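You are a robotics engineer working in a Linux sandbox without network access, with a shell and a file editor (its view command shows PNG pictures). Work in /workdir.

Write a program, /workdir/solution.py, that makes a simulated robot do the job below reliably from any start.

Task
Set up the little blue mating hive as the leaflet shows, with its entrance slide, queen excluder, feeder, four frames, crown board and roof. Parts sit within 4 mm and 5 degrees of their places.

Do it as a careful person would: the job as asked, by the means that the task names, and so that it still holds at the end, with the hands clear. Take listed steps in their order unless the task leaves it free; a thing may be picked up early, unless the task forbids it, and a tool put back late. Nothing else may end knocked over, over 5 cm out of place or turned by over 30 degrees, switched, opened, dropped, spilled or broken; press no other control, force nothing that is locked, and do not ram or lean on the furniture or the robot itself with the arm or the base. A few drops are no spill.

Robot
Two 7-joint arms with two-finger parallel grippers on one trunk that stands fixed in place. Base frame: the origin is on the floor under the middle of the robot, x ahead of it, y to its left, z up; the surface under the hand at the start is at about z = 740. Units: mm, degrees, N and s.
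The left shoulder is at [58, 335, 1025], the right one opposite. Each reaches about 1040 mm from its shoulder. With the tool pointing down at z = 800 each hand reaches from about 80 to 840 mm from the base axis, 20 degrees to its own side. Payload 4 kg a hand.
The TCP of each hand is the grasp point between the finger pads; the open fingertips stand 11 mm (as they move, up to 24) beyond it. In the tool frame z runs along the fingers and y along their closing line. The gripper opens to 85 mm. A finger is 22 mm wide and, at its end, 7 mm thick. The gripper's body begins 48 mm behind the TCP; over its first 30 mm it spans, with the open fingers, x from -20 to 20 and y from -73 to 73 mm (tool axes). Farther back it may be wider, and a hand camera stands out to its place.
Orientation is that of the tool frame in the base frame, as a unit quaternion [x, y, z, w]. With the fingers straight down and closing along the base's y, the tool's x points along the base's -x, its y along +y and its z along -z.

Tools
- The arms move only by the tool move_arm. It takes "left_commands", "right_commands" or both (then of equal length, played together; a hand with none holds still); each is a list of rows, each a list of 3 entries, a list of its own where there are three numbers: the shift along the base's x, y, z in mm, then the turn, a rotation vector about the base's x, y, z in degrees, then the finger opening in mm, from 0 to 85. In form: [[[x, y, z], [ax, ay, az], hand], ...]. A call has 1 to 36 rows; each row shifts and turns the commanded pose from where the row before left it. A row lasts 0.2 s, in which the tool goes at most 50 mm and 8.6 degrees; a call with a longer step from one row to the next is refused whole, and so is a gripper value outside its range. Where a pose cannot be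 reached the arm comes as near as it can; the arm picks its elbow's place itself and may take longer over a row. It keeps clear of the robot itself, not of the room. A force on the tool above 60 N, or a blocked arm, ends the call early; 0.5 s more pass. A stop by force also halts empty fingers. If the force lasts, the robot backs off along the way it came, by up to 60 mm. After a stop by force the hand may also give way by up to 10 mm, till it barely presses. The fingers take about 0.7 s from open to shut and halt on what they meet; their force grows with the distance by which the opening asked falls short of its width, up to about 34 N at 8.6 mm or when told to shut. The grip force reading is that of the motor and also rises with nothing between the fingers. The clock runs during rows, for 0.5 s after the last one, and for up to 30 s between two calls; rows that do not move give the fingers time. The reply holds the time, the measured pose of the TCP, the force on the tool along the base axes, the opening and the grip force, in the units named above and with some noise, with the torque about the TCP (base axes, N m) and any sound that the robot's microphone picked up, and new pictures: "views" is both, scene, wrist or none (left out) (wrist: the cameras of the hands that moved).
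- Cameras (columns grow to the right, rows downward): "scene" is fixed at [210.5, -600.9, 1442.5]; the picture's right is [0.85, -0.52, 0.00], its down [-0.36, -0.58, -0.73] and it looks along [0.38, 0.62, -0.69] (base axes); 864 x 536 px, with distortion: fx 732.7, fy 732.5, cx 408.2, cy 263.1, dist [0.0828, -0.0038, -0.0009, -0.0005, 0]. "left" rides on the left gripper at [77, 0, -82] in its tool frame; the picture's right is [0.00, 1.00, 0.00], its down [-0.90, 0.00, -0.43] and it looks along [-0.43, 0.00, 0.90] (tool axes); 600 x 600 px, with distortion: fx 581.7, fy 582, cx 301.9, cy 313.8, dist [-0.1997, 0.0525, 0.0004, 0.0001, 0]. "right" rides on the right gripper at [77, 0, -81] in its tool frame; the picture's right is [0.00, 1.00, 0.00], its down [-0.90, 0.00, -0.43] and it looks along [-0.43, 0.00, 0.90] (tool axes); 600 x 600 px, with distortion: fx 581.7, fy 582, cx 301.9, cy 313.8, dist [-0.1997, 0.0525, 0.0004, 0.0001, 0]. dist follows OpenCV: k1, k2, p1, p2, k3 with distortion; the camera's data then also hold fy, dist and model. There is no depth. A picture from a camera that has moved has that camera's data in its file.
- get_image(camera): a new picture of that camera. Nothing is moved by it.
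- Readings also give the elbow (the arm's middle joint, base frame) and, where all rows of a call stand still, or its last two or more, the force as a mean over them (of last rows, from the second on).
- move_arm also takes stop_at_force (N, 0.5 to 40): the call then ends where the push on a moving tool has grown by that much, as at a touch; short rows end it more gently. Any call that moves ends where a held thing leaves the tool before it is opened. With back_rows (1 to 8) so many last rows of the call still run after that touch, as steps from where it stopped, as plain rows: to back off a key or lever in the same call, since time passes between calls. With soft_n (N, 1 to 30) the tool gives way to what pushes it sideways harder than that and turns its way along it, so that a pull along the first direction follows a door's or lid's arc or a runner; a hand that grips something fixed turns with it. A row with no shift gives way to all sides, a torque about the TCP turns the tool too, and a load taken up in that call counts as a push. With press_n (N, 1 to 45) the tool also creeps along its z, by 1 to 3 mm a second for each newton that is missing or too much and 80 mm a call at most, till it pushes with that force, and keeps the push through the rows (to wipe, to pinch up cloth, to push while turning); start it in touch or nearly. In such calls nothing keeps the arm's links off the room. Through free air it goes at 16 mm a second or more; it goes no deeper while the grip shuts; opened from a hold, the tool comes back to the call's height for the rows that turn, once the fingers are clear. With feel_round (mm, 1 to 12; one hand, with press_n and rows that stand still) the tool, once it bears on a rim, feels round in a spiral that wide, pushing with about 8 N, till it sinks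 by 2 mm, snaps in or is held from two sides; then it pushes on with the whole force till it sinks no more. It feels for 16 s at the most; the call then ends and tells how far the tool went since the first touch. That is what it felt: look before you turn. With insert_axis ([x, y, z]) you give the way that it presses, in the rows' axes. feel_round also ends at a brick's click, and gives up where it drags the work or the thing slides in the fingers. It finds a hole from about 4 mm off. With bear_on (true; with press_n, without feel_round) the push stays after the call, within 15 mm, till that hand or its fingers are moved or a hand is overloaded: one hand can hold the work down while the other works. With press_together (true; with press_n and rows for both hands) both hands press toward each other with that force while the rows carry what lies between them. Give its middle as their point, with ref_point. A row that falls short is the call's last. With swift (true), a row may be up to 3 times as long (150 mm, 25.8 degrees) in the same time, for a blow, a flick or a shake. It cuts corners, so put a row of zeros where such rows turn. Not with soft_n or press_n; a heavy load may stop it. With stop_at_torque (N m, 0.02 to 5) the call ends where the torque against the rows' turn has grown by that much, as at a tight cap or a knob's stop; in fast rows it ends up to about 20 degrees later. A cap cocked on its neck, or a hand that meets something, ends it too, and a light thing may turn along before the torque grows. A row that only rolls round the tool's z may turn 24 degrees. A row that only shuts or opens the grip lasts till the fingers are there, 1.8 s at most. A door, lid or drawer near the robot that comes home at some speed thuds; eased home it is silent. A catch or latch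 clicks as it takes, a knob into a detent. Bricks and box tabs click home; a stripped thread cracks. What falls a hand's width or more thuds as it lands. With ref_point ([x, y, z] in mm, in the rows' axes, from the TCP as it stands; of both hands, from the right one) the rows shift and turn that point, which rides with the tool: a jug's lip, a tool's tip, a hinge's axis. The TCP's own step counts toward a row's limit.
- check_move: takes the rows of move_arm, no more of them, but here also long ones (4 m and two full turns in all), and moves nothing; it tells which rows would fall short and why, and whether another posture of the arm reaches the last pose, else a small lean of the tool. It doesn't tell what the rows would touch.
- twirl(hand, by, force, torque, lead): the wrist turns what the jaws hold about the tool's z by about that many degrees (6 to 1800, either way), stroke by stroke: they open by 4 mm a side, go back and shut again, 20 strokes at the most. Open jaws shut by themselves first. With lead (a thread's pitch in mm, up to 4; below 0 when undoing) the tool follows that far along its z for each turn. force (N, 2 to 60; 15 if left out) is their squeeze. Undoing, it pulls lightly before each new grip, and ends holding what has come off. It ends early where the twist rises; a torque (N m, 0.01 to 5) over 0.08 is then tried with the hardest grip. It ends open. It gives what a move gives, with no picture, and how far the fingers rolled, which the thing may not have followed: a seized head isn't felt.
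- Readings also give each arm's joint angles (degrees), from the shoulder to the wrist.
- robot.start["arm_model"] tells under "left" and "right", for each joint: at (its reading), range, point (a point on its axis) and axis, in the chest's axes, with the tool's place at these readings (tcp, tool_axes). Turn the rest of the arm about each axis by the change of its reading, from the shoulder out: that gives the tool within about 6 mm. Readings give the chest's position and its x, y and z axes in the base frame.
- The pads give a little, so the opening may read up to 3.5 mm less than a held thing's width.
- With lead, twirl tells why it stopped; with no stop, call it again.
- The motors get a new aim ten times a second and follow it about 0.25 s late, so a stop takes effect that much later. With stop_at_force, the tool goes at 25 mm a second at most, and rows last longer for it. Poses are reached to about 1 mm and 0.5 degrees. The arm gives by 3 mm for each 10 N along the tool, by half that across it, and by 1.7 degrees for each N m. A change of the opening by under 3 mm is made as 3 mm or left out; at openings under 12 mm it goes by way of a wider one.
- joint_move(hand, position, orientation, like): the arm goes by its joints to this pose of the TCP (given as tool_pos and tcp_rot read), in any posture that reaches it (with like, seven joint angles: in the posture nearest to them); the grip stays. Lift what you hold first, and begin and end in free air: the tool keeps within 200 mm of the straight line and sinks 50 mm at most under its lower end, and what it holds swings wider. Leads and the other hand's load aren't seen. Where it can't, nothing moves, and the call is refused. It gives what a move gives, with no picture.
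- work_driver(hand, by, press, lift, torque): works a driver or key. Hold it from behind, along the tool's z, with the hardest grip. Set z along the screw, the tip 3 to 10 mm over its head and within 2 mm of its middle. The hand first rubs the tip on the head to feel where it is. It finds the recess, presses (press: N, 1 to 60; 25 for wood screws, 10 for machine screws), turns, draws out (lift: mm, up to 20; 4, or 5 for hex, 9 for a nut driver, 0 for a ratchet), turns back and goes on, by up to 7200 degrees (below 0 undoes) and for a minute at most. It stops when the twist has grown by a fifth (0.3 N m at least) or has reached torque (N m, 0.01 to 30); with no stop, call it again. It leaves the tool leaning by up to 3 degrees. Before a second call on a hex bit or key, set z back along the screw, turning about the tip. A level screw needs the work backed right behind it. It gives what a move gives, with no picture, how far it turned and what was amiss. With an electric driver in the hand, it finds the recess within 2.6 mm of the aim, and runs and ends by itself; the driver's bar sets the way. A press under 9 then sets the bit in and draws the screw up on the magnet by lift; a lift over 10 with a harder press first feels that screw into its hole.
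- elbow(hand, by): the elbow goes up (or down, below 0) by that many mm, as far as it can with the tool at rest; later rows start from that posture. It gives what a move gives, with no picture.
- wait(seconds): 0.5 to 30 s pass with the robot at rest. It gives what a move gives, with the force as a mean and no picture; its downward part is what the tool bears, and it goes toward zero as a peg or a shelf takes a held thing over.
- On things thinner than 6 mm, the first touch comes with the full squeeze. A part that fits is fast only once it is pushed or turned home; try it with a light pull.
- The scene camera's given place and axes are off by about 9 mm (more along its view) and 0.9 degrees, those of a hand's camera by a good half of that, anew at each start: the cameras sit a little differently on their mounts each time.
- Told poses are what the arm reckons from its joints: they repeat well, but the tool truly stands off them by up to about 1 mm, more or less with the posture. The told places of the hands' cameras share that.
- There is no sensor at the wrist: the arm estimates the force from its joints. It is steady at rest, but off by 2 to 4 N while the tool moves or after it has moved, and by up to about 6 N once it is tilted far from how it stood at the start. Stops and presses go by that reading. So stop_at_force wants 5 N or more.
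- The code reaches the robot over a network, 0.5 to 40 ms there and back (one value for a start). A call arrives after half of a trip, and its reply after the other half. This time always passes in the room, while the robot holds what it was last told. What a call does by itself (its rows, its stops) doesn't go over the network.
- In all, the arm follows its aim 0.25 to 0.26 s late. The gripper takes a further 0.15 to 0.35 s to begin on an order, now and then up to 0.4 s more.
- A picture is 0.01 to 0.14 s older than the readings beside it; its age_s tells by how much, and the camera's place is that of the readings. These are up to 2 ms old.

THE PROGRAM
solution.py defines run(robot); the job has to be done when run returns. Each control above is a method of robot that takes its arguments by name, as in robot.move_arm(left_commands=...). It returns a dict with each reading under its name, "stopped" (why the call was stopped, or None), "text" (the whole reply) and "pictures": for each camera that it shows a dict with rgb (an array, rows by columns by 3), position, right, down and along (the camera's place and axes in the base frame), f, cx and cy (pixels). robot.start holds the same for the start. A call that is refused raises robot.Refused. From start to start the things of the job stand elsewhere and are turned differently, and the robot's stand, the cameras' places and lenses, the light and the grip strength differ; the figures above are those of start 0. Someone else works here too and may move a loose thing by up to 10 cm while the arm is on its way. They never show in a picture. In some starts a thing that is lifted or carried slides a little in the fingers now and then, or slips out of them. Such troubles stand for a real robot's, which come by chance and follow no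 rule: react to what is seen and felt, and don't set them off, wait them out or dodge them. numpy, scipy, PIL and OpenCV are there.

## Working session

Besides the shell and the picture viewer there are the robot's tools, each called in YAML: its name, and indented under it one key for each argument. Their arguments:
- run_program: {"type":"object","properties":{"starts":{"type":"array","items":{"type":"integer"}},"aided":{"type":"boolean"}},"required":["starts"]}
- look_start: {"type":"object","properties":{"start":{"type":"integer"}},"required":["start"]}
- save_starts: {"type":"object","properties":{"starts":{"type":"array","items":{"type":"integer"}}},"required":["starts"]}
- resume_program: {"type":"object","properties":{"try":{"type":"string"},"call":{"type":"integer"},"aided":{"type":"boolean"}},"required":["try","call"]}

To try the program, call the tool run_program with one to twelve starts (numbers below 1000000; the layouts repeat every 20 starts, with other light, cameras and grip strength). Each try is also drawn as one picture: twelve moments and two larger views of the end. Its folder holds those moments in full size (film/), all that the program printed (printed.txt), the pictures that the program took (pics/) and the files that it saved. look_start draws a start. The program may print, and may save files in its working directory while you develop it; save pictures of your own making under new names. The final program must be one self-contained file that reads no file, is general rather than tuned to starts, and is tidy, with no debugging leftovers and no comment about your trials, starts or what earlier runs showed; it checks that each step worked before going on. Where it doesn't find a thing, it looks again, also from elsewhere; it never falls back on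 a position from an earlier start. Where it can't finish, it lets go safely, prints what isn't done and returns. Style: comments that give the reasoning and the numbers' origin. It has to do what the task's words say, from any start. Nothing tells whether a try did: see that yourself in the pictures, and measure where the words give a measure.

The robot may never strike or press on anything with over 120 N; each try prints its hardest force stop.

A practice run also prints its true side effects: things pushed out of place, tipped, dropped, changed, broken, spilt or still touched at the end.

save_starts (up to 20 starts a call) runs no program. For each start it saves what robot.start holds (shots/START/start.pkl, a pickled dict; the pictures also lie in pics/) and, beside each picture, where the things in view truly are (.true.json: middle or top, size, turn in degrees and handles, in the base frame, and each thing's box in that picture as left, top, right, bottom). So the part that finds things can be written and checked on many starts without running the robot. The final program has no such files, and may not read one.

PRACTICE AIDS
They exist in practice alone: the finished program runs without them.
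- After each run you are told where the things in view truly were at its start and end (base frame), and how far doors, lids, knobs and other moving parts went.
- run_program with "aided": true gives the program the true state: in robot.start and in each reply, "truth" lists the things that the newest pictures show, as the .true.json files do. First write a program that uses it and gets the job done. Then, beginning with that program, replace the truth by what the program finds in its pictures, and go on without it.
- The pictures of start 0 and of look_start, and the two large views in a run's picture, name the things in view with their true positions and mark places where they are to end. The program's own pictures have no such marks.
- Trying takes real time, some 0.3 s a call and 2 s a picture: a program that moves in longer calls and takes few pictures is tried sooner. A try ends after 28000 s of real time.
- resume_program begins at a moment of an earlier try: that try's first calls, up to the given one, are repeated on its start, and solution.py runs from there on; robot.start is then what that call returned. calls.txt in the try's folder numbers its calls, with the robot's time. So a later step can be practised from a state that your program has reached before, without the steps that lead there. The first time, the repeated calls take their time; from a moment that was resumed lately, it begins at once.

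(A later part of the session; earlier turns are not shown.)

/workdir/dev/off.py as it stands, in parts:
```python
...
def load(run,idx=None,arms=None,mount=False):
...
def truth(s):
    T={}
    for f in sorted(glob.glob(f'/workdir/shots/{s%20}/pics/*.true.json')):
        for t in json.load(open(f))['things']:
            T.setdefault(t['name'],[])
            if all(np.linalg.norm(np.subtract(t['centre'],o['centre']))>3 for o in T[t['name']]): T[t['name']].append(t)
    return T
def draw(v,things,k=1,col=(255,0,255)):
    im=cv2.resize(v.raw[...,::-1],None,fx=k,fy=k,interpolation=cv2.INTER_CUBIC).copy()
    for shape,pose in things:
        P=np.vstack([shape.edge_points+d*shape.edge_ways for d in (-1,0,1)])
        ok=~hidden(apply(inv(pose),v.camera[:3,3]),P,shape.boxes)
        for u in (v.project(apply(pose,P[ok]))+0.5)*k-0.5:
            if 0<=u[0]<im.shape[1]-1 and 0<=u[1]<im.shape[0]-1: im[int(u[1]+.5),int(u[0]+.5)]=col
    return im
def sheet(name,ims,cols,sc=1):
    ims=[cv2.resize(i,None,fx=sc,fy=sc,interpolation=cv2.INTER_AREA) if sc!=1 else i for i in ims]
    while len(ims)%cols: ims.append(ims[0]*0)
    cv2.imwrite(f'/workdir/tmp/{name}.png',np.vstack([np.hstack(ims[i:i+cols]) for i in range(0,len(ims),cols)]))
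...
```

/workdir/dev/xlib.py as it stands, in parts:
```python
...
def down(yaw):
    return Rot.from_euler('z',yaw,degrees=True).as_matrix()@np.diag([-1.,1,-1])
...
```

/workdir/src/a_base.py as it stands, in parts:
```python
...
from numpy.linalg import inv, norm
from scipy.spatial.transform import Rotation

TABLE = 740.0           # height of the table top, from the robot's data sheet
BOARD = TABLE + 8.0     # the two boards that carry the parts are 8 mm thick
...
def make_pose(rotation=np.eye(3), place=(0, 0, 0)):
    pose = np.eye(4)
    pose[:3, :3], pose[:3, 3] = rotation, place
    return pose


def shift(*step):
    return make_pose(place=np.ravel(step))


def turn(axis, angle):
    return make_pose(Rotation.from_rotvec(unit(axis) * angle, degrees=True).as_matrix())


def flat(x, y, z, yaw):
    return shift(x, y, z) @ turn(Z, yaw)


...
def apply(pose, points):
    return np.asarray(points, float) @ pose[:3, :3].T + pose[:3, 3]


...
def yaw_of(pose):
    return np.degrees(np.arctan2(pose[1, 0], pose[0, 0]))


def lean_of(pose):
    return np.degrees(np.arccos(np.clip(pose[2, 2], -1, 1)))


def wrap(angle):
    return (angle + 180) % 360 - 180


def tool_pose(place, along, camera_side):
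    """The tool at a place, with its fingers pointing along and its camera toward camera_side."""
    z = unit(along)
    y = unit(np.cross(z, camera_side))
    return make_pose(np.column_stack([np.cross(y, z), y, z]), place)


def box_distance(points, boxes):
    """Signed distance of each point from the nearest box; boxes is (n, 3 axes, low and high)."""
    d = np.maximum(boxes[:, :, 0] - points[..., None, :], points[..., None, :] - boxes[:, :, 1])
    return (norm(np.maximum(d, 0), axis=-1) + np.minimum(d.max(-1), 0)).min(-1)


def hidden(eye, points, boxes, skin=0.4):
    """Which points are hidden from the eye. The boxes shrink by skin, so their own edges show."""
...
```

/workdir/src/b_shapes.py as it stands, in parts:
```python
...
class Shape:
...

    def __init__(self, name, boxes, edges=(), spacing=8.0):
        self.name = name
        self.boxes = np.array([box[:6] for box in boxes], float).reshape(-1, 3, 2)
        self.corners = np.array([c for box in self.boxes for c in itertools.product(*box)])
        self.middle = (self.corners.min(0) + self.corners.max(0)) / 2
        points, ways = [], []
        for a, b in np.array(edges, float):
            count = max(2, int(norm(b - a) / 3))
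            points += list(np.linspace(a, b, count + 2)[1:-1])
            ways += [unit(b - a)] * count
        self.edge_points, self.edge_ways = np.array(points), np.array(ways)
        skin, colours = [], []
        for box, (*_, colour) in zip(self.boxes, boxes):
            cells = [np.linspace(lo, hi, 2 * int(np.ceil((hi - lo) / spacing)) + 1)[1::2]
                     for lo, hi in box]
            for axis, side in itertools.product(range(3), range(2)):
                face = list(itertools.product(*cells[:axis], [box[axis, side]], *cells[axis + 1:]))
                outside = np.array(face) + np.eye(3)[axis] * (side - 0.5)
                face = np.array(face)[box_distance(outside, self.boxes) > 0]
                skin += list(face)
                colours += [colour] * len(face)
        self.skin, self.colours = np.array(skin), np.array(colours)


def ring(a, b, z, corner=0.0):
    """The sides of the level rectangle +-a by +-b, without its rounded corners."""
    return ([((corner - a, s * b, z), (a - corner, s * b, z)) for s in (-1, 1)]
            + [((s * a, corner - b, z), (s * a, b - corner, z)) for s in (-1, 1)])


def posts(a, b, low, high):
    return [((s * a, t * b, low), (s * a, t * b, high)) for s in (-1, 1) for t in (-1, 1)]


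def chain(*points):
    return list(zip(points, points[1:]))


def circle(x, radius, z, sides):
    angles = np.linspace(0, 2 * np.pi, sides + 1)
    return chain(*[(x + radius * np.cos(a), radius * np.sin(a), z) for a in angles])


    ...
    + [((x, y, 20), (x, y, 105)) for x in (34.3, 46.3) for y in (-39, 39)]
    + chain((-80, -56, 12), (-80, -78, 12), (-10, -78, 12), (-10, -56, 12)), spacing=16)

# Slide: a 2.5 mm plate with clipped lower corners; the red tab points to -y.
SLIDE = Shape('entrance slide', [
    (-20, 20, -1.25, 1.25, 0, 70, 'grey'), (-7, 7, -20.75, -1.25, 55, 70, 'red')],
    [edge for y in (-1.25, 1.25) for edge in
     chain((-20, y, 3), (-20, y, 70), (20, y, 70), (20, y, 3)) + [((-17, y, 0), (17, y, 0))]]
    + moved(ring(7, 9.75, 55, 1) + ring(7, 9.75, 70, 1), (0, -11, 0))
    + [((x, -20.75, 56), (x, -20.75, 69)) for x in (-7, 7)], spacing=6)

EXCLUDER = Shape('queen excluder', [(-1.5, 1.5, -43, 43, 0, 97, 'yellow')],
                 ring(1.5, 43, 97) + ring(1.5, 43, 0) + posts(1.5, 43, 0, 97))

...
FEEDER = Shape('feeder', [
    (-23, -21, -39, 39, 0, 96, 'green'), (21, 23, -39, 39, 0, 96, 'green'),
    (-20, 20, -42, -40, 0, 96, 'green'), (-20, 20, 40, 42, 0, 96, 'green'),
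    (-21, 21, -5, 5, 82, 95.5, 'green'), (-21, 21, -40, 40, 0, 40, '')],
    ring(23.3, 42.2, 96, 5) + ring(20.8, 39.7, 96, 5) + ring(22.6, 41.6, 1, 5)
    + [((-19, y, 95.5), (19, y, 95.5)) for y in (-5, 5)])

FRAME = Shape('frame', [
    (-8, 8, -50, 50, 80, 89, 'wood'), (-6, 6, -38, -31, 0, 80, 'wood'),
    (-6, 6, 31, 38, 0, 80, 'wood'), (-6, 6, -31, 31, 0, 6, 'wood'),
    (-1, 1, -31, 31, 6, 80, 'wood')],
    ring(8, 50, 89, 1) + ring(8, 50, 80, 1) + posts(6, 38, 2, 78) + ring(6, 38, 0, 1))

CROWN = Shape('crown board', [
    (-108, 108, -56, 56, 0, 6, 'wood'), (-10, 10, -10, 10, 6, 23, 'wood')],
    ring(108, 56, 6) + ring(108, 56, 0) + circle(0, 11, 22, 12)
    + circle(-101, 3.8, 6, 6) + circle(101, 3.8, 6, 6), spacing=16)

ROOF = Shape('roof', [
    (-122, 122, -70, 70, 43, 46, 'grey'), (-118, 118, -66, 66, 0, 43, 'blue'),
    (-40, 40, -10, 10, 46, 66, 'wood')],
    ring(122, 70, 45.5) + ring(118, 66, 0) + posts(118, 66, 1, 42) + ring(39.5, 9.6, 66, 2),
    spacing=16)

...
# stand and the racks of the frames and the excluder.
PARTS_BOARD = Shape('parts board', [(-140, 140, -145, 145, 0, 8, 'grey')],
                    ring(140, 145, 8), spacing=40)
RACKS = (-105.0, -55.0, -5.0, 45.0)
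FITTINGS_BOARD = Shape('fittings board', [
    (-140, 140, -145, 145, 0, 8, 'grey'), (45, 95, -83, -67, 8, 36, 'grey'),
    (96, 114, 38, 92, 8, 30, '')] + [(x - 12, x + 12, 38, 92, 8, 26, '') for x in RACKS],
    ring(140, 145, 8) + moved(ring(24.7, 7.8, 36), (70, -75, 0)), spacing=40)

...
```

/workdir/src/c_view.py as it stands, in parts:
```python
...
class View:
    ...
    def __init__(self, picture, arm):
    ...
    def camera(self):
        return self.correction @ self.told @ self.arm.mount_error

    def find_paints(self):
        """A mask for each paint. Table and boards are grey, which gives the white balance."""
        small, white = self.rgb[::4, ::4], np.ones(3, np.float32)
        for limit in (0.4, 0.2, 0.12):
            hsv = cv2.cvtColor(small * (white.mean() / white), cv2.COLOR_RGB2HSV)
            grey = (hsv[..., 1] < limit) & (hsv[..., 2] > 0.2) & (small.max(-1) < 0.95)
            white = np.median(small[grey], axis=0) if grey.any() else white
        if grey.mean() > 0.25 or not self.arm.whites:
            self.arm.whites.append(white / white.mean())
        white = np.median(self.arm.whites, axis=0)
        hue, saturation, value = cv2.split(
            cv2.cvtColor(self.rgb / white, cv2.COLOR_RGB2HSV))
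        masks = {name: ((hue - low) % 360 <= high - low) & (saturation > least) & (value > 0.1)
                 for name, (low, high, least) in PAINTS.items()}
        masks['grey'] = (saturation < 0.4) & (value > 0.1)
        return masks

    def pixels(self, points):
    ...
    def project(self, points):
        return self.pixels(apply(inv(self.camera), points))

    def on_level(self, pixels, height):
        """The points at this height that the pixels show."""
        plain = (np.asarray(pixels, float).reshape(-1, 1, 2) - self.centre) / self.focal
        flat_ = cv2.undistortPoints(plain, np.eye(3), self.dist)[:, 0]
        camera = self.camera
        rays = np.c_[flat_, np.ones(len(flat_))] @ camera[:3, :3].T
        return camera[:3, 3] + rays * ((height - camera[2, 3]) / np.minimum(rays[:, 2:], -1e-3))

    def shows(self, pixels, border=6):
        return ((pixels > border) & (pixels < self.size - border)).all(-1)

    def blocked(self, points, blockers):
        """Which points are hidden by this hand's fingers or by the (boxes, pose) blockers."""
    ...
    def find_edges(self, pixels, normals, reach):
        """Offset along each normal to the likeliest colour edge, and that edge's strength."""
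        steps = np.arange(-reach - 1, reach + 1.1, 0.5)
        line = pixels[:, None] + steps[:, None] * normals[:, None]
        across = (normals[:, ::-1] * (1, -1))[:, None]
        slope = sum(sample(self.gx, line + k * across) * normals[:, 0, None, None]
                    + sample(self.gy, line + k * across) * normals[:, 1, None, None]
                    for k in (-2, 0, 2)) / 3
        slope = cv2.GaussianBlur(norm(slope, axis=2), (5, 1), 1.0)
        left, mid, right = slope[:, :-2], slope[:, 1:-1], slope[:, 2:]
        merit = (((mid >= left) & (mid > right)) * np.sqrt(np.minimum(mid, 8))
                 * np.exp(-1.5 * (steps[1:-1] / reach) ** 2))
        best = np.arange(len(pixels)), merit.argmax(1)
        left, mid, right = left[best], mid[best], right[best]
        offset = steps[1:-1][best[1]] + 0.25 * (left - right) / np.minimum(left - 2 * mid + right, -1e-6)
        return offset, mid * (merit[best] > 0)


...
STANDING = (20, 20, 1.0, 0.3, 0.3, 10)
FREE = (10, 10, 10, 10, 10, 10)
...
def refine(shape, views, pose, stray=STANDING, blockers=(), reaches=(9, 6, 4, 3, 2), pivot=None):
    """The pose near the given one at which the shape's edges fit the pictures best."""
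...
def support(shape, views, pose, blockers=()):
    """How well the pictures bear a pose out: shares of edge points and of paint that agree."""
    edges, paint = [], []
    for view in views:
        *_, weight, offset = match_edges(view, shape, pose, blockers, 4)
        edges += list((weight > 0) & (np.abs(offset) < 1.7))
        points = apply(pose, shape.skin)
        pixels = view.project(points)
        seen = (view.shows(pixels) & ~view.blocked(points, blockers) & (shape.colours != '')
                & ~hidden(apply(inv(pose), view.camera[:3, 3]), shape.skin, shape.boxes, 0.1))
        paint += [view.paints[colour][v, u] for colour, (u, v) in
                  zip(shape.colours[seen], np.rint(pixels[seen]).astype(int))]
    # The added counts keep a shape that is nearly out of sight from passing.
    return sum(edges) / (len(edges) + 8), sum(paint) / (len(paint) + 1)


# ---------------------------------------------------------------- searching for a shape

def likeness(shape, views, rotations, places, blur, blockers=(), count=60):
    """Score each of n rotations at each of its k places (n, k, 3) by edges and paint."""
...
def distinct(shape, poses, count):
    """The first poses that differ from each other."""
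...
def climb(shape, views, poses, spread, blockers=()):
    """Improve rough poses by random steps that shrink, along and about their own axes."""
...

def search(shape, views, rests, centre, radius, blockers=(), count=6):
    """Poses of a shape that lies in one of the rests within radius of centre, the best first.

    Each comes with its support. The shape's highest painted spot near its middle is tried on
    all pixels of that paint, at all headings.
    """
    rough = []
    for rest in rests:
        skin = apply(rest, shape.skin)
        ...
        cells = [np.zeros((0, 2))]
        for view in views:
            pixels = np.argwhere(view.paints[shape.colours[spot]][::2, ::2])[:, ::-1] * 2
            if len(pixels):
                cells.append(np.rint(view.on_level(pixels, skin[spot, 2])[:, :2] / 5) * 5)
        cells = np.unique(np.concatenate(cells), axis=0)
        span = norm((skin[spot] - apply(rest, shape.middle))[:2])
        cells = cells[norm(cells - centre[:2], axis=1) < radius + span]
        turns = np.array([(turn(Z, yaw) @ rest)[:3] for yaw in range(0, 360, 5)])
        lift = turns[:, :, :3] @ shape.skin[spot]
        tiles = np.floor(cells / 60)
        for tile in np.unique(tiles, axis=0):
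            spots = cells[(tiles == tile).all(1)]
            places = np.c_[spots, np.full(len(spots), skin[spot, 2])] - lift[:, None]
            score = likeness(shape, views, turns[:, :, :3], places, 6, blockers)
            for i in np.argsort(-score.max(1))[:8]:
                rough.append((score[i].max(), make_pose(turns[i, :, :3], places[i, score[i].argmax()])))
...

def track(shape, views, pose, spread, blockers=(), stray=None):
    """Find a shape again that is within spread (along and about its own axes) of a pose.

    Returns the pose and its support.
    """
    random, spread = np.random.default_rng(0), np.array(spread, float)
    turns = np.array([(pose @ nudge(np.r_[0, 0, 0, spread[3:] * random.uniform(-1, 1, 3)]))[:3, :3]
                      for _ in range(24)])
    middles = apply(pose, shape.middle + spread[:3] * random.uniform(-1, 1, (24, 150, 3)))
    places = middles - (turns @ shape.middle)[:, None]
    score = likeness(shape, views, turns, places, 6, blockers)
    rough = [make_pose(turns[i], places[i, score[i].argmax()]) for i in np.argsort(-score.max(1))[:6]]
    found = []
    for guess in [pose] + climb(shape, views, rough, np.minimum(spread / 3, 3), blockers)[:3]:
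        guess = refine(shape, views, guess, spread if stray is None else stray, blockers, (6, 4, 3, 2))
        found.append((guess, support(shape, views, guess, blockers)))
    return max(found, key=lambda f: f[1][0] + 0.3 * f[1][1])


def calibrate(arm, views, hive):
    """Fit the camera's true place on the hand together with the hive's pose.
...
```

```bash
cd /workdir && python3 - <<'EOF'
s=open('src/c_view.py').read()
s=s.replace("def search(shape, views, rests, centre, radius, blockers=(), count=6):","def search(shape, views, rests, centre, radius, blockers=(), count=6, yaws=range(0, 360, 5)):")
s=s.replace("for yaw in range(0, 360, 5)])","for yaw in yaws])")
open('src/c_view.py','w').write(s)
EOF
cd dev && cat > t4.py <<'EOF'
from off import *
import pickle
M={}
for s in (0,1,2,7,8,10,13,16,17):
    V,A=load(f'009_start{s}'); T=truth(s)
    t=T['mating hive'][0]; Ht=flat(*t['centre'][:2],TABLE,t['yaw'])@shift(0,11,0)
    calibrate(A['right'],V[4:9],Ht); calibrate(A['left'],V[16:19],Ht)
    M[s]={k:a.mount_error for k,a in A.items()}
pickle.dump(M,open('../tmp/mounts9.pkl','wb'))
EOF
python3 t4.py
cat > t5.py <<'EOF'
from off import *
M=pickle.load(open('../tmp/mounts9.pkl','rb'))
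for s in map(int,sys.argv[1:]):
    V,A=load(f'009_start{s}'); T=truth(s)
    for k in A: A[k].mount_error=M[s][k]
    print('START',s)
    for name,shape,vs,z,c,yaws,n in (('mating hive fittings board',FITTINGS_BOARD,V[0:2],TABLE,(540,-280),range(-120,-59,3),2),('mating hive parts board',PARTS_BOARD,V[14:16],TABLE,(540,330),range(-120,-59,3),2),
        ('foundation frame',FRAME,V[0:2],BOARD,(540,-280),range(0,180,5),7),('fondant feeder',FEEDER,V[0:2],BOARD,(540,-280),range(0,180,5),2),('queen excluder',EXCLUDER,V[0:2],BOARD,(540,-280),range(0,180,5),2),
        ('crown board',CROWN,V[14:16],BOARD,(540,330),range(0,180,5),2),('hive roof',ROOF,V[14:16],BOARD,(540,330),range(0,180,5),2)):
        t0=time.time()
        r=search(shape,vs,[shift(0,0,z)],np.array([*c,0]),200 if 'board' in name[-5:] and 'crown' not in name else 330,yaws=yaws,count=8 if n>2 else 4)
        o=[]
        for p,q in r[:n]:
            t=min(T[name],key=lambda t:norm(np.array(t['centre'][:2])-p[:2,3]))
            o.append(f"{p[:2,3]-t['centre'][:2]} z{p[2,3]-z:.1f} {wrap(2*(yaw_of(p)-t['yaw']))/2:.1f} {q[0]:.2f} {q[1]:.2f}")
        print(f'  {name[-12:]:12s} {time.time()-t0:.1f}s',' | '.join(o))
EOF
python3 t5.py 0 1 2 7 8 > ../tmp/o1.txt & python3 t5.py 10 13 16 17 > ../tmp/o2.txt; wait; cat ../tmp/o1.txt ../tmp/o2.txt
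```

```text
START 0
  ttings board 7.9s [ 0.1 -0.5] z-1.3 0.3 0.81 0.86 | [-123.    -5.3] z-1.1 0.2 0.62 0.96
   parts board 5.2s [-143.     8.3] z-0.3 -0.4 0.74 0.62 | [46.9 -2.4] z-0.1 -0.2 0.51 0.78
  dation frame 6.6s [ 0.8 -1.1] z-0.6 0.3 0.95 0.96 | [1.  0.4] z-0.9 0.5 0.88 0.98 | [1.  0.1] z-0.8 0.5 0.82 0.96 | [ 0.9 -0.8] z-0.6 0.5 0.79 0.97 | [-273.6  -98.2] z-0.5 88.4 0.64 0.91 | [-273.6  -38.3] z-0.6 88.0 0.51 0.86 | [ -1.2 -66. ] z0.4 6.5 0.56 0.76
  ndant feeder 2.4s [-0.1 -0.3] z-0.1 1.1 0.77 0.75 | [ 0.1 -0.2] z0.1 0.1 0.75 0.74
  een excluder 1.6s [-1.1 -1. ] z-0.2 0.6 0.85 0.61 | [15.9 -3. ] z0.2 -4.4 0.53 0.55
  crown board  4.2s [-0.4  0.1] z-0.4 -0.2 0.99 1.00 | [ 1.2 25.5] z-1.2 -0.3 0.62 0.91
  hive roof    4.4s [-0.5  0.9] z-0.9 0.1 0.79 0.95 | [ 1.5 34.9] z-1.5 0.2 0.49 0.84
START 1
  ttings board 7.4s [-1.5  1.7] z-0.1 -0.3 0.79 0.77 | [-124.2   -5.8] z1.3 -0.2 0.60 0.85
   parts board 5.0s [121.1  40.8] z-0.2 0.2 0.44 0.92 | [ -58.4 -276.3] z0.5 0.0 0.54 0.77
  dation frame 7.2s [-0.9  1.2] z0.4 -0.2 0.91 0.95 | [-1.3  1.4] z0.5 -0.2 0.84 0.95 | [-0.5  1.3] z0.5 -0.2 0.83 0.95 | [ 6.3 16.2] z0.6 0.2 0.71 0.89 | [  5.3 -54.8] z-1.3 -0.1 0.60 0.81 | [ 5.1 16.5] z-0.2 -22.8 0.43 0.94 | [-10.2   3.9] z0.1 -23.3 0.44 0.83
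  ndant feeder 2.4s [0.1 0.8] z1.0 -1.0 0.80 0.82 | [26.1 -8.6] z0.9 83.0 0.46 0.53
  een excluder 1.6s [-1.7  0.8] z0.8 -0.0 0.91 0.55 | [19.2  1. ] z0.7 -0.5 0.64 0.50
  crown board  5.9s [-2.1  0.2] z1.2 -0.0 0.98 1.00 | [ 0.1 24.4] z0.4 -0.0 0.59 0.96
  hive roof    5.4s [-2.6  1.2] z0.3 0.1 0.83 0.94 | [-0.2 28.3] z0.2 0.3 0.58 0.86
START 2
  ttings board 7.6s [-2.3  0.4] z-0.9 0.1 0.84 0.79 | [ -4.2 -99.2] z-0.7 0.1 0.70 0.86
   parts board 5.0s [-28.8 278. ] z0.2 -0.4 0.48 0.95 | [ 4.  -1.6] z3.3 -0.3 0.61 0.70
  dation frame 6.8s [-0.1  0.5] z-0.5 0.1 0.92 0.98 | [-1.3 -0.1] z-0.5 0.1 0.91 0.98 | [-1.3 -0.1] z-0.5 0.2 0.85 0.89 | [-0.6  0.2] z-0.1 0.2 0.80 0.91 | [ 5.1 15.7] z-0.2 -24.4 0.37 0.92 | [39.  -0.9] z-0.1 0.1 0.51 0.78 | [173.5 107.3] z-0.7 -83.1 0.53 0.74
  ndant feeder 1.8s [-0.9 -0.2] z-0.0 0.3 0.84 0.68 | [15.6 18.7] z-0.3 -89.5 0.46 0.53
  een excluder 1.7s [-1.5 -0.7] z-0.4 -0.0 0.82 0.31 | [-134.8  146.7] z-1.2 0.4 0.80 0.00
  crown board  5.1s [-0.4 -0.5] z-1.1 -0.3 0.97 1.00 | [-54.3  49.8] z0.2 89.6 0.67 0.92
  hive roof    5.2s [-0.5 -0.1] z-0.6 -0.3 0.92 0.98 | [-2.2 56.2] z-0.9 -0.2 0.46 0.92
START 7
  ttings board 7.5s [-0.3  1.6] z0.0 -0.5 0.81 0.84 | [   8.5 -140.3] z-0.3 -0.4 0.48 0.91
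   parts board 5.1s [146.4 -23.6] z1.7 0.2 0.49 0.89 | [-0.5  1.5] z-0.8 0.2 0.71 0.66
  dation frame 6.2s [-0.9  0.4] z1.1 -0.3 0.91 0.96 | [-1.3  0.4] z1.0 -0.4 0.91 0.92 | [-1.  -0.5] z2.0 -0.5 0.81 0.88 | [-1.6  0.1] z1.7 -0.5 0.73 0.95 | [-254.8  -39.3] z0.3 87.3 0.58 0.81 | [-6.8 18.7] z-0.1 -33.1 0.38 0.95 | [ -0.1 -62.5] z0.4 9.5 0.56 0.70
  ndant feeder 2.4s [-1.2  0. ] z1.0 0.2 0.85 0.77 | [ 21.1 -12.1] z0.6 89.1 0.51 0.51
  een excluder 1.7s [-0.   1.2] z0.8 -0.3 0.91 0.67 | [-3.6 15.7] z0.1 19.6 0.57 0.44
  crown board  4.1s [-1.1  1.1] z-0.8 0.2 0.99 0.99 | [ -6.4 -30.1] z-1.7 0.2 0.65 0.84
  hive roof    4.3s [0.1 1.8] z-1.2 0.4 0.87 0.96 | [ -3.4 -20.2] z-1.3 0.2 0.59 0.88
START 8
  ttings board 7.3s [-0.3  0.3] z-1.0 0.4 0.81 0.73 | [-81.1   4.1] z0.9 1.7 0.44 0.80
   parts board 4.8s [152.6   7. ] z-0.5 -0.3 0.67 0.89 | [60.7  2.7] z-0.5 -0.3 0.65 0.74
  dation frame 6.8s [ 0.2 -0.5] z-0.3 0.4 0.90 0.96 | [0.3 0. ] z-0.6 0.5 0.91 0.94 | [ 0.3 -0.3] z-0.4 0.4 0.82 0.95 | [0.4 0.2] z-0.1 0.4 0.81 0.95 | [-297.  -58.] z0.2 -82.4 0.63 0.99 | [-279.3 -114.6] z-0.0 -85.5 0.47 0.99 | [-34.5 -15.3] z0.2 -86.7 0.43 0.95
  ndant feeder 2.8s [ 0.7 -0. ] z0.5 0.3 0.81 0.75 | [-3.5 26.1] z0.2 -89.0 0.52 0.73
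  een excluder 1.8s [-0.1  0.1] z-0.6 0.2 0.95 0.53 | [-27.3   1. ] z-0.3 0.2 0.56 0.44
  crown board  5.1s [ 0.1 -0.1] z-0.2 -0.4 0.95 0.99 | [  1.6 -32. ] z-0.3 -0.4 0.58 0.84
  hive roof    5.5s [-0.7 -1.7] z0.0 -0.4 0.92 0.95 | [  0.2 -23. ] z0.3 -0.4 0.64 0.87
START 10
  ttings board 7.0s [-1.1 -1.1] z-0.1 -0.0 0.81 0.88 | [  2.1 -92. ] z-0.2 -0.0 0.57 0.94
   parts board 4.8s [-1.7 -0.4] z-1.3 -0.2 0.69 0.68 | [119.5  11.8] z-1.0 -0.4 0.56 0.80
  dation frame 7.8s [ 0.8 -1.8] z-1.6 0.1 0.88 0.96 | [ 1.8 -1.2] z-2.0 -0.1 0.84 0.97 | [ 2.1 -0.3] z-2.2 0.3 0.81 0.96 | [ 0.1 -2.2] z-1.6 0.0 0.77 0.96 | [-348.7    1.7] z-0.2 86.3 0.61 0.99 | [-349.4    1.6] z0.3 87.5 0.60 0.99 | [-363.9    1.9] z0.0 85.9 0.57 0.98
  ndant feeder 2.4s [-0.6  0.2] z0.2 -0.8 0.65 0.80 | [-26.1   3.3] z0.4 87.8 0.43 0.49
  een excluder 1.8s [-0.3 -2. ] z-0.1 0.1 0.87 0.51 | [14.1  4.4] z-0.3 5.8 0.72 0.54
  crown board  5.5s [-1.2  0.5] z-0.1 -0.2 0.96 0.99 | [-165.6   41.4] z0.2 -6.2 0.47 0.84
  hive roof    5.5s [-0.8  0.4] z-0.8 -0.2 0.94 0.99 | [  0.6 -14.4] z-0.7 -0.2 0.67 0.94
START 13
  ttings board 7.5s [0.7 0.1] z-2.0 -0.0 0.86 0.75 | [-77.    5.5] z-2.3 0.0 0.51 0.84
   parts board 5.1s [119.2   5.3] z-1.6 0.4 0.63 0.84 | [-1.2  0.4] z-1.6 0.3 0.70 0.70
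  dation frame 6.8s [1. 1.] z-1.4 0.1 0.92 0.94 | [1.  0.7] z-1.8 0.1 0.86 0.97 | [0.4 0.7] z-1.4 0.1 0.80 0.96 | [0.2 1. ] z-1.9 0.1 0.89 0.87 | [  0.8 -59.2] z0.4 0.9 0.58 0.86 | [46.3 -2.6] z-1.5 -0.2 0.50 0.89 | [-244.4  -32. ] z-0.5 -85.2 0.40 0.89
  ndant feeder 2.5s [-0.6  0.7] z-0.9 -0.2 0.69 0.78 | [-0.6  0.5] z-0.9 -0.2 0.69 0.78
  een excluder 1.6s [-0.5  0.1] z-0.7 0.2 0.91 0.39 | [13.  -3.4] z-0.1 -4.1 0.53 0.43
  crown board  4.7s [-0.6  0.8] z-0.3 0.3 0.98 0.99 | [-2.7 48.6] z0.3 0.1 0.53 0.84
  hive roof    5.1s [-1.4  0.5] z-2.3 0.3 0.82 0.92 | [-2.5  9.4] z-0.3 0.3 0.58 0.92
START 16
  ttings board 7.8s [-1.6 -0.2] z-0.3 0.2 0.78 0.72 | [357.2 274.9] z-0.8 -0.8 0.52 0.97
   parts board 5.1s [ 1.2 -0.3] z-0.9 0.1 0.71 0.74 | [76.  -0.4] z-0.7 -0.1 0.49 0.85
  dation frame 6.4s [-1.2  0. ] z-0.3 0.1 0.89 0.98 | [-1.6 -0.7] z0.1 0.3 0.90 0.95 | [-1.2 -0.5] z-0.6 -0.0 0.84 0.89 | [-1.2 -0.2] z-0.4 0.1 0.80 0.88 | [12.7  0.2] z-0.2 0.1 0.66 0.92 | [11.4 -0.8] z0.2 0.2 0.71 0.87 | [11.2 -1.3] z-0.4 0.3 0.65 0.84
  ndant feeder 2.4s [-2.8 -0.7] z-0.4 0.7 0.90 0.64 | [-26.1 -12.4] z0.1 -89.9 0.65 0.68
  een excluder 1.7s [-0.7  0.7] z0.3 0.1 0.89 0.21 | [12.9  0.9] z-0.2 8.8 0.51 0.22
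  crown board  4.6s [-0.4 -0.5] z0.4 -0.2 0.98 0.98 | [-34.7  64.7] z-0.0 89.8 0.73 0.99
  hive roof    4.9s [-0.2  0.2] z-1.1 0.2 0.93 0.99 | [ -0.2 -22.2] z-0.9 0.2 0.72 0.95
START 17
  ttings board 7.6s [0.6 1.2] z-1.3 -0.4 0.84 0.85 | [425.  135.4] z-1.7 3.3 0.70 0.97
   parts board 5.2s [2.5 0.1] z1.1 0.7 0.67 0.76 | [  78.8 -277.9] z-0.2 0.7 0.58 0.82
  dation frame 6.3s [0.3 0.9] z-0.8 -0.2 0.86 0.95 | [0.4 0.9] z-0.7 -0.5 0.82 0.91 | [0.9 1. ] z-0.7 -0.5 0.77 0.94 | [0.9 1.3] z-0.7 -0.4 0.76 0.90 | [  0.1 -65.3] z-0.2 7.1 0.54 0.73 | [  7.8 -20.4] z-0.0 -28.2 0.44 0.83 | [  7.7 -43.5] z0.4 -26.9 0.48 0.61
  ndant feeder 1.2s [-10.   -7.1] z0.0 -0.1 0.39 0.00 | [-27.3 -14. ] z-0.0 7.0 0.21 0.00
  een excluder 1.2s [-0.6  0.2] z-0.7 -0.3 0.87 0.41 | [-41.7 150.6] z-0.3 -88.9 0.53 0.00
  crown board  3.5s [ 0.2 -0.7] z-0.6 0.8 0.98 0.99 | [-50.2 -54.2] z-0.1 -89.2 0.73 0.99
  hive roof    3.6s [0.8 0.6] z-1.8 0.8 0.93 1.00 | [ 0.3 18.2] z-1.8 0.8 0.64 0.92
```

```bash
cd /workdir && python3 - <<'EOF'
s=open('src/c_view.py').read()
a=s.index("def search("); b=s.index("def track(")
s=s[:a]+'''def search(shape, views, rests, centre, radius, blockers=(), yaws=range(0, 180, 5)):
    """Poses of a shape that lies in one of the rests within radius of centre, the best first.

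    Each comes with its support. The shape's mark is tried near all pixels of the mark's paint.
    """
    rough = []
    for rest in rests:
        height = apply(rest, shape.mark)[2]
        cells = [np.zeros((0, 2))]
        for view in views:
            mask = cv2.dilate(view.paints[shape.paint].astype(np.uint8), np.ones((shape.halo,) * 2))
            pixels = np.argwhere(mask[::3, ::3])[:, ::-1] * 3
            if len(pixels):
                cells.append(np.rint(view.on_level(pixels, height)[:, :2] / 5) * 5)
        cells = np.unique(np.concatenate(cells), axis=0)
        cells = cells[norm(cells - centre[:2], axis=1) < radius + norm(shape.mark - shape.middle)]
        turns = np.array([(turn(Z, yaw) @ rest)[:3, :3] for yaw in yaws])
        tiles = np.floor((cells - cells.min(0, initial=1e9)) / 60)
        for tile in np.unique(tiles, axis=0):
            spots = cells[(tiles == tile).all(1)]
            places = np.c_[spots, np.full(len(spots), height)] - (turns @ shape.mark)[:, None]
            score = likeness(shape, views, turns, places, 6, blockers, count=30)
            for i in np.argsort(-score.max(1))[:6]:
                rough.append((score[i].max(), make_pose(turns[i], places[i, score[i].argmax()])))
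    rough = distinct(shape, [pose for _, pose in sorted(rough, key=lambda r: -r[0])], 20)
    if not rough:
        return []
    upright = all(lean_of(rest) < 1 for rest in rests)
    rough = climb(shape, views, rough, (3, 3, 0, 0, 0, 3) if upright else (3, 3, 3, 6, 6, 6), blockers)
    poses = [refine(shape, views, pose, STANDING if upright else FREE, blockers, (6, 4, 3, 2))
             for pose in distinct(shape, rough, 8)]
    return sorted([(pose, support(shape, views, pose, blockers)) for pose in poses],
                  key=lambda found: -merit(found[1]))


'''+s[b:]
s=s.replace("key=lambda f: f[1][0] + 0.3 * f[1][1])","key=lambda f: merit(f[1]))")
s=s.replace('''# ---------------------------------------------------------------- searching for a shape
''','''def merit(shares):
    return shares[0] + 0.3 * shares[1]


# ---------------------------------------------------------------- searching for a shape
''')
s=s.replace("        merit = (((mid >= left)","        worth = (((mid >= left)").replace("merit.argmax(1)","worth.argmax(1)").replace("mid * (merit[best] > 0)","mid * (worth[best] > 0)")
open('src/c_view.py','w').write(s)

s=open('src/b_shapes.py').read()
s=s.replace('''    def __init__(self, name, boxes, edges=(), spacing=8.0):
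        self.name = name
''','''    def __init__(self, name, boxes, edges, mark, paint, halo=3, spacing=8.0):
        self.name, self.mark, self.paint, self.halo = name, np.array(mark, float), paint, halo
''')
s=s.replace('''        self.skin, self.colours = np.array(skin), np.array(colours)
''','''        self.skin, self.colours = np.array(skin), np.array(colours)

    def resting(self, down, level):
        """The pose on a level surface in which this direction of the shape points down."""
        pose = inv(tool_pose((0, 0, 0), -np.asarray(down), (1, 0.01, 0.02)))
        return shift(0, 0, level - apply(pose, self.corners)[:, 2].min()) @ pose

    def stable_sides(self):
        """The outward directions of the sides on which the shape can lie."""
        hull, sides = ConvexHull(self.corners), []
        for *down, depth in hull.equations:
            foot = self.middle - (np.dot(down, self.middle) + depth) * np.array(down)
            if (hull.equations @ np.r_[foot, 1]).max() < 1e-3 and all(
                    np.dot(down, other) < 0.99 for other in sides):
                sides.append(np.array(down))
        return sides
''')
s=s.replace("(-10, -56, 12)), spacing=16)","(-10, -56, 12)),\n    (0, 0, 60), 'wood', spacing=16)")
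s=s.replace("for x in (-7, 7)], spacing=6)","for x in (-7, 7)],\n    (0, -11, 62.5), 'red', halo=25, spacing=6)")
s=s.replace("posts(1.5, 43, 0, 97))","posts(1.5, 43, 0, 97),\n                 (0, 0, 93), 'yellow', halo=7)")
s=s.replace("for y in (-5, 5)])","for y in (-5, 5)], (0, 0, 93), 'green', halo=7)")
s=s.replace("ring(6, 38, 0, 1))","ring(6, 38, 0, 1),\n    (0, 0, 85), 'wood')")
s=s.replace("circle(101, 3.8, 6, 6), spacing=16)","circle(101, 3.8, 6, 6), (0, 0, 6), 'wood', spacing=16)")
s=s.replace("ring(39.5, 9.6, 66, 2),\n    spacing=16)","ring(39.5, 9.6, 66, 2),\n    (0, 0, 60), 'wood', spacing=16)")
s=s.replace("ring(140, 145, 8), spacing=40)","ring(140, 145, 8), (0, 0, 8), 'any', spacing=40)")
s=s.replace("(70, -75, 0)), spacing=40)","(70, -75, 0)), (0, 0, 8), 'any', spacing=40)")
open('src/b_shapes.py','w').write(s)
s=open('src/a_base.py').read()
s=s.replace("from scipy.spatial.transform","from scipy.spatial import ConvexHull\nfrom scipy.spatial.transform")
open('src/a_base.py','w').write(s)
s=open('src/c_view.py').read()
s=s.replace("        return masks\n","        masks['any'] = value >= 0\n        return masks\n")
open('src/c_view.py','w').write(s)
EOF
cd dev && cat > t6.py <<'EOF'
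from off import *
M=pickle.load(open('../tmp/mounts9.pkl','rb'))
print([np.round(d,2).tolist() for d in SLIDE.stable_sides()])
ims=[]
for s in map(int,sys.argv[2:]):
    V,A=load(f'009_start{s}'); T=truth(s)
    for k in A: A[k].mount_error=M[s][k]
    t=T['entrance slide'][0]; b=T['mating hive fittings board'][0]; B=flat(*b['centre'][:2],TABLE,b['yaw'])
    print('START',s,t['centre'],t['yaw'],t['tilt'])
    rests=[SLIDE.resting(d,l) for d in SLIDE.stable_sides() for l in (BOARD-2,)]
    for vs,c,rad in (([V[0],V[1],V[2]],np.array([540,-280,0]),300),([V[11],V[12],V[13]],np.array(t['centre']),60),([V[9],V[11],V[13]],np.array(t['centre']),60)):
        t0=time.time()
        r=search(SLIDE,vs,rests,c,rad,[(FITTINGS_BOARD.boxes[1:],B)],yaws=range(0,360,10))
        print(f'   {time.time()-t0:.1f}s',' | '.join(f"{apply(p,SLIDE.middle)-t['centre']} tilt {lean_of(p):.0f} {q[0]:.2f} {q[1]:.2f}" for p,q in r[:3]))
        if rad==60 and vs[0] is V[11]: ims+=[draw(v,[(SLIDE,r[0][0])] if r else [])[150:450,150:450] for v in V[9:14]]
sheet(sys.argv[1],ims,5)
EOF
python3 t6.py a 0 1 2 7 8 > ../tmp/o1.txt & python3 t6.py b 10 13 16 17 > ../tmp/o2.txt; wait; cat ../tmp/o1.txt ../tmp/o2.txt
```

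```text
[[0.0, -0.94, -0.33], [-0.0, -0.0, 1.0], [0.0, 1.0, 0.0]]
START 0 [524.0, -292.0, 752.0] -16.0 70
   5.2s [ 0.1 -0.6 -0.2] tilt 69 0.92 0.98 | [0.9 2.9 7.5] tilt 86 0.54 0.74 | [-16.8 -12.4   0.6] tilt 85 0.46 0.89
   4.6s [-0.1 -0.5  0.7] tilt 69 0.85 0.99 | [ 0.6 -0.2  7. ] tilt 92 0.51 0.80 | [-16.7 -15.7  -4.9] tilt 86 0.47 0.86
   4.1s [-0.1 -0.4  0.3] tilt 69 0.92 0.98 | [ -4.6 -15.7   7.3] tilt 62 0.46 0.94 | [ 0.3 -0.2  6.1] tilt 86 0.42 0.79
START 1 [431.0, -289.0, 747.0] -79.0 78
   9.1s [-0.6  0.1  0.5] tilt 78 0.87 0.97 | [ 214.3 -272.2    4.1] tilt 97 0.65 0.98 | [ 300.5 -240.2   41.3] tilt 171 0.59 0.73
   5.2s [-0.5  0.3  0.8] tilt 77 0.85 0.94 | [ 3.7  1.3 20. ] tilt 77 0.71 0.72 | [-20.3  -7.8  27.8] tilt 165 0.38 0.74
   5.0s [-0.7 -0.   0.3] tilt 77 0.86 0.93 | [ 3.5  1.2 19.4] tilt 77 0.75 0.73 | [-10.8  -1.8  22.6] tilt 77 0.41 0.73
START 2 [402.0, -334.0, 761.0] -56.0 90
   9.1s [353.6 222.5   9.9] tilt 173 0.64 0.90 | [334.9 208.4  20.5] tilt 171 0.57 0.90 | [353.3 170.8  -8.7] tilt 80 0.56 0.91
   6.3s [ 1.3 -0.9 -6.9] tilt 90 0.50 0.78 | [ -5.8   1.8 -24.7] tilt 86 0.49 0.77 | [-26.1 -14.9  23.8] tilt 176 0.38 0.85
   4.0s [ -9.8 -35.4  11.2] tilt 180 0.56 0.75 | [ 1.4 -1.1 -6.7] tilt 90 0.55 0.75 | [ -2.6   0.2 -22.2] tilt 94 0.51 0.83
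START 7 [441.0, -312.0, 761.0] -26.0 90
   9.2s [330.5 225.2   2. ] tilt 91 0.75 0.99 | [336.4 231.5 -22.8] tilt 92 0.70 0.93 | [ -5.3  -5.9 -15.1] tilt 74 0.52 0.86
   5.0s [  0.2   0.8 -20.9] tilt 90 0.51 0.83 | [ -0.1  -5.7 -21.8] tilt 74 0.48 0.78 | [-20.5 -61.7 -12.9] tilt 71 0.42 0.87
   5.2s [ 2.4 -0.2 -5.1] tilt 92 0.50 0.78 | [-21.4 -66.  -18.8] tilt 67 0.47 0.87 | [-25.1  -8.9 -19.8] tilt 79 0.45 0.85
START 8 [487.0, -305.0, 752.0] 94.0 70
   8.9s [-0.1  0.2 -0.5] tilt 70 0.93 0.99 | [ 175.6 -232.   -12.6] tilt 91 0.65 0.94 | [ 207.6 -227.6    3.7] tilt 90 0.63 0.71
   4.8s [ 0.   0.1 -0.7] tilt 70 0.84 0.97 | [36.8 -8.6 32.6] tilt 171 0.38 0.88 | [37.3  2.5 24.8] tilt 171 0.37 0.89
   3.9s [-0.2  0.1 -0.9] tilt 70 0.87 0.97 | [ 71.4  -3.5 -10.7] tilt 90 0.43 0.93 | [ 9.8  0.  16.3] tilt 82 0.37 0.76
[[0.0, -0.94, -0.33], [-0.0, -0.0, 1.0], [0.0, 1.0, 0.0]]
START 10 [624.0, -463.0, 749.0] -166.0 62
   9.1s [-1.7 -1.3 -1.6] tilt 61 0.84 0.99 | [35.6 -7.8 29.5] tilt 170 0.53 0.93 | [-2.2 -2.8  5.8] tilt 81 0.54 0.85
   5.3s [-0.8 -1.1  0.1] tilt 62 0.86 0.99 | [ 0.6 -1.1  3.2] tilt 98 0.43 0.77 | [-15.9  20.6   1.2] tilt 82 0.34 0.91
   4.4s [-0.8 -0.9  0.4] tilt 62 0.93 0.99 | [ 0.1 -1.  15.7] tilt 83 0.52 0.81 | [-21.6  30.4  30.1] tilt 160 0.40 0.82
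START 13 [496.0, -300.0, 752.0] -48.0 70
   9.1s [ 0.7  0.4 -1.2] tilt 69 0.87 0.92 | [ 146.7 -240.3   -2.7] tilt 81 0.56 0.99 | [ 167.  -239.9   -3.9] tilt 79 0.57 0.82
   5.7s [ 0.4  0.2 -0.2] tilt 69 0.93 0.66 | [-28.2  29.8  10.4] tilt 82 0.44 0.72 | [ 16.4 -38.4  -6.6] tilt 71 0.39 0.85
   5.4s [ 0.   0.8 -0.1] tilt 69 0.90 0.74 | [ 5.   4.6 18.4] tilt 74 0.62 0.50 | [ 12.3 -36.1  -6.9] tilt 76 0.35 0.87
START 16 [415.0, -384.0, 750.0] 169.0 63
   9.6s [-0.3 -0.9  0.5] tilt 63 0.89 0.95 | [262.1 348.6   4.4] tilt 85 0.56 0.98 | [-0.4 -2.8  8.5] tilt 83 0.58 0.81
   5.6s [-0.5  0.6 -0.4] tilt 63 0.79 0.97 | [ 0.1 -2.2  7.7] tilt 82 0.53 0.78 | [ 3.4 17.4 29.1] tilt 174 0.43 0.92
   4.7s [-0.6  0.   0.4] tilt 63 0.79 0.98 | [ 0.5 -1.4 11.1] tilt 81 0.59 0.83 | [-0.3 -2.5  4.5] tilt 102 0.47 0.81
START 17 [350.0, -275.0, 769.0] -45.0 41
   10.1s [377.5 192.4  13.1] tilt 148 0.63 0.98 | [369.5 137.3 -16.7] tilt 85 0.58 0.93 | [378.9 196.5  11.5] tilt 160 0.53 0.97
   9.2s [  1.1  -5.  -25. ] tilt 103 0.57 0.89 | [  4.9  -6.7 -18.3] tilt 70 0.54 0.91 | [ 4.2 -7.5 -5.7] tilt 88 0.46 0.89
   7.9s [  3.1  -8.8 -16.3] tilt 70 0.56 0.90 | [ 4.  -7.6 -6.7] tilt 92 0.47 0.92 | [-12.3 -12.8   6.9] tilt 172 0.44 0.88
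```

```bash
cd /workdir && python3 - <<'EOF'
s=open('src/b_shapes.py').read()
s=s.replace('''        hull, sides = ConvexHull(self.corners), []
        for *down, depth in hull.equations:
            foot = self.middle - (np.dot(down, self.middle) + depth) * np.array(down)
''','''        hull, centre, sides = ConvexHull(self.corners), self.skin.mean(0), []
        for *down, depth in hull.equations:
            foot = centre - (np.dot(down, centre) + depth) * np.array(down)
''')
s=s.replace("(-140, 140, -145, 145, 0, 8, 'grey')","(-140, 140, -145, 145, 0, 8, 'any')")
open('src/b_shapes.py','w').write(s)
s=open('src/c_view.py').read()
a=s.index("        points = apply(pose, shape.skin)\n        pixels"); b=s.index("    # The added counts keep")
s=s[:a]+'''        points = apply(pose, painted)
        pixels = view.project(points)
        seen = (view.shows(pixels) & ~view.blocked(points, blockers)
                & ~hidden(apply(inv(pose), view.camera[:3, 3]), painted, shape.boxes, 0.1))
        u, v = np.rint(pixels[seen]).astype(int).T
        paint += list(view.paints[shape.paint][v, u])
'''+s[b:]
s=s.replace("    edges, paint = [], []\n","    edges, paint, painted = [], [], shape.skin[shape.colours == shape.paint]\n")
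open('src/c_view.py','w').write(s)
s=open('src/a_base.py').read()
s=s.replace('''def box_distance(''','''def all_round(count):
    """So many directions, spread evenly over the sphere."""
    z = np.linspace(-1, 1, 2 * count + 1)[1::2]
    angle = np.pi * (3 - 5 ** 0.5) * np.arange(count)
    return np.c_[np.sqrt(1 - z * z) * np.cos(angle), np.sqrt(1 - z * z) * np.sin(angle), z]


def box_distance(''')
open('src/a_base.py','w').write(s)
EOF
cd dev && python3 - <<'EOF'
s=open('t6.py').read()
s=s.replace("        print(f'   {time.time()","        if rad==60 and (not r or r[0][1][0]<0.75): r=search(SLIDE,vs,[SLIDE.resting(d,BOARD) for d in all_round(60)],c,rad,[(FITTINGS_BOARD.boxes[1:],B)],yaws=range(0,360,15)); print('   wide')\n        print(f'   {time.time()")
open('t6.py','w').write(s)
EOF
python3 t6.py a 0 1 2 7 8 > ../tmp/o1.txt & python3 t6.py b 10 13 16 17 > ../tmp/o2.txt; wait; cat ../tmp/o1.txt ../tmp/o2.txt
```

```text
[[0.0, -0.94, -0.33], [-0.83, -0.55, -0.0], [0.83, -0.55, 0.0], [-0.0, -0.0, 1.0], [0.0, 1.0, 0.0]]
START 0 [524.0, -292.0, 752.0] -16.0 70
   8.9s [ 0.1 -0.6 -0.2] tilt 69 0.92 0.78 | [-18.3  -9.9   4.8] tilt 89 0.65 0.32 | [-21.5 -21.4  -1. ] tilt 90 0.63 0.36
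   7.9s [-0.1 -0.5  0.7] tilt 69 0.85 0.92 | [ 0.7 -0.2  7.1] tilt 91 0.52 0.37 | [-18.6 -13.1   5.2] tilt 105 0.39 0.62
   7.8s [-0.2 -0.3  0.3] tilt 69 0.93 0.77 | [-18.7 -18.5   2.4] tilt 95 0.55 0.00 | [ 0.4 -0.   6.9] tilt 87 0.45 0.21
START 1 [431.0, -289.0, 747.0] -79.0 78
   10.1s [-0.6  0.1  0.5] tilt 78 0.87 0.81 | [-1.3  1.7 -0.1] tilt 95 0.54 0.68 | [ 3.   1.8 16.4] tilt 94 0.54 0.00
   8.1s [-0.6  0.6  0.8] tilt 77 0.82 0.52 | [ 2.7 -3.   4.4] tilt 89 0.48 0.40 | [-0.8  0.3  6.9] tilt 101 0.53 0.21
   8.0s [-0.7  0.   0.3] tilt 77 0.86 0.18 | [ 3.5  1.2 19.4] tilt 77 0.75 0.00 | [0.3 3.1 7.3] tilt 78 0.72 0.11
START 2 [402.0, -334.0, 761.0] -56.0 90
   10.3s [-1.5  1.1 -0.2] tilt 90 0.77 0.84 | [355.3 172.5 -12. ] tilt 81 0.64 0.00 | [318.3 172.2 -12.9] tilt 90 0.60 0.00
   9.0s [-0.7  1.  -0.6] tilt 90 0.85 0.89 | [ 2.1 -3.  -0.8] tilt 89 0.46 0.46 | [-1.1 -2.2 -9.6] tilt 78 0.46 0.40
   6.9s [-0.9  0.4  0.6] tilt 90 0.86 0.87 | [-0.3 -2.2 -6.8] tilt 90 0.53 0.28 | [-1.4 -0.7  0.6] tilt 92 0.56 0.02
START 7 [441.0, -312.0, 761.0] -26.0 90
   10.4s [-0.7  0.5  1.2] tilt 91 0.83 0.87 | [341.4 249.7 -17.4] tilt 85 0.82 0.00 | [ 2.3  0.7 -6.1] tilt 92 0.53 0.30
   7.2s [-0.7  0.1  0.2] tilt 90 0.85 0.88 | [ 2.1  0.6 -6.7] tilt 90 0.46 0.39 | [ -3.7 -15.9  15.4] tilt 156 0.39 0.47
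   7.2s [-0.5 -0.2  1.2] tilt 91 0.90 0.88 | [ 2.4 -0.3 -5.1] tilt 92 0.51 0.34 | [ 2.  -2.8 -3.5] tilt 79 0.35 0.61
START 8 [487.0, -305.0, 752.0] 94.0 70
   10.1s [-0.1  0.2 -0.5] tilt 70 0.93 0.76 | [-0.7  0.   1. ] tilt 70 0.49 0.57 | [ 2.5 -8.7 -8.7] tilt 73 0.53 0.08
   7.9s [ 0.   0.1 -0.7] tilt 70 0.83 0.69 | [67.  -7.2 10.9] tilt 89 0.49 0.28 | [-3.6  9.4 -4.8] tilt 85 0.49 0.00
   6.2s [-0.2  0.1 -0.9] tilt 70 0.87 0.78 | [69.6 -6.2 -6. ] tilt 89 0.40 0.60 | [18.5 10.3 -2.9] tilt 84 0.55 0.00
[[0.0, -0.94, -0.33], [-0.83, -0.55, -0.0], [0.83, -0.55, 0.0], [-0.0, -0.0, 1.0], [0.0, 1.0, 0.0]]
START 10 [624.0, -463.0, 749.0] -166.0 62
   10.4s [-1.7 -1.3 -1.6] tilt 61 0.84 0.97 | [-2.2 -2.8  5.8] tilt 81 0.54 0.71 | [-34.9  19.5   4.6] tilt 102 0.49 0.57
   8.6s [-0.8 -1.1  0.1] tilt 62 0.86 0.89 | [-0.3 -1.1 12.6] tilt 82 0.45 0.32 | [10.4 19.2  5. ] tilt 89 0.45 0.17
   7.2s [-0.8 -0.9  0.4] tilt 62 0.93 0.86 | [ 3.  -3.6  3.9] tilt 69 0.46 0.44 | [-1.6 -2.9  7. ] tilt 102 0.43 0.26
START 13 [496.0, -300.0, 752.0] -48.0 70
   9.9s [ 0.7  0.4 -1.2] tilt 69 0.87 0.80 | [ 5.3  5.2 17.9] tilt 77 0.65 0.00 | [-10.3 -28.3  -2. ] tilt 88 0.49 0.38
   9.0s [ 0.4  0.2 -0.2] tilt 69 0.93 0.94 | [ 12.6 -39.6   0.5] tilt 90 0.39 0.09 | [ -7.5 -28.   -1.2] tilt 89 0.34 0.21
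   8.2s [ 0.   0.8 -0.1] tilt 69 0.89 0.90 | [ -5.8 -23.4   0.1] tilt 86 0.43 0.11 | [  6.5 -38.3   6.4] tilt 96 0.45 0.02
START 16 [415.0, -384.0, 750.0] 169.0 63
   10.4s [-0.3 -0.9  0.5] tilt 63 0.89 0.77 | [-12.   23.9   4.2] tilt 95 0.55 0.48 | [-0.5 -2.3  6.4] tilt 89 0.51 0.47
   7.9s [-0.4  0.6 -0.1] tilt 62 0.76 0.74 | [ 3.4 19.5 30.4] tilt 170 0.41 0.40 | [ 0.6 -2.4  8.1] tilt 82 0.46 0.24
   7.6s [-0.5  0.   0.4] tilt 63 0.78 0.89 | [-2.6 -1.   5.9] tilt 106 0.57 0.46 | [ 2.2 -7.8  8.3] tilt 79 0.55 0.43
START 17 [350.0, -275.0, 769.0] -45.0 41
   11.0s [375.9 191.   14.4] tilt 149 0.64 0.00 | [380.2 196.1  10.7] tilt 149 0.61 0.00 | [341.8 131.1 -11.3] tilt 89 0.56 0.01
   wide
   21.7s [ 1.4  0.4 -1.3] tilt 41 0.77 0.90 | [ 0.9 -0.1 -0.1] tilt 139 0.84 0.00 | [-7.6  7.6  1.5] tilt 46 0.36 0.89
   wide
   19.6s [ 1.1 -0.4  0.2] tilt 40 0.82 0.96 | [  6.2 -13.9  26. ] tilt 127 0.38 0.67 | [  3.   -8.6 -15.9] tilt 68 0.52 0.00
```

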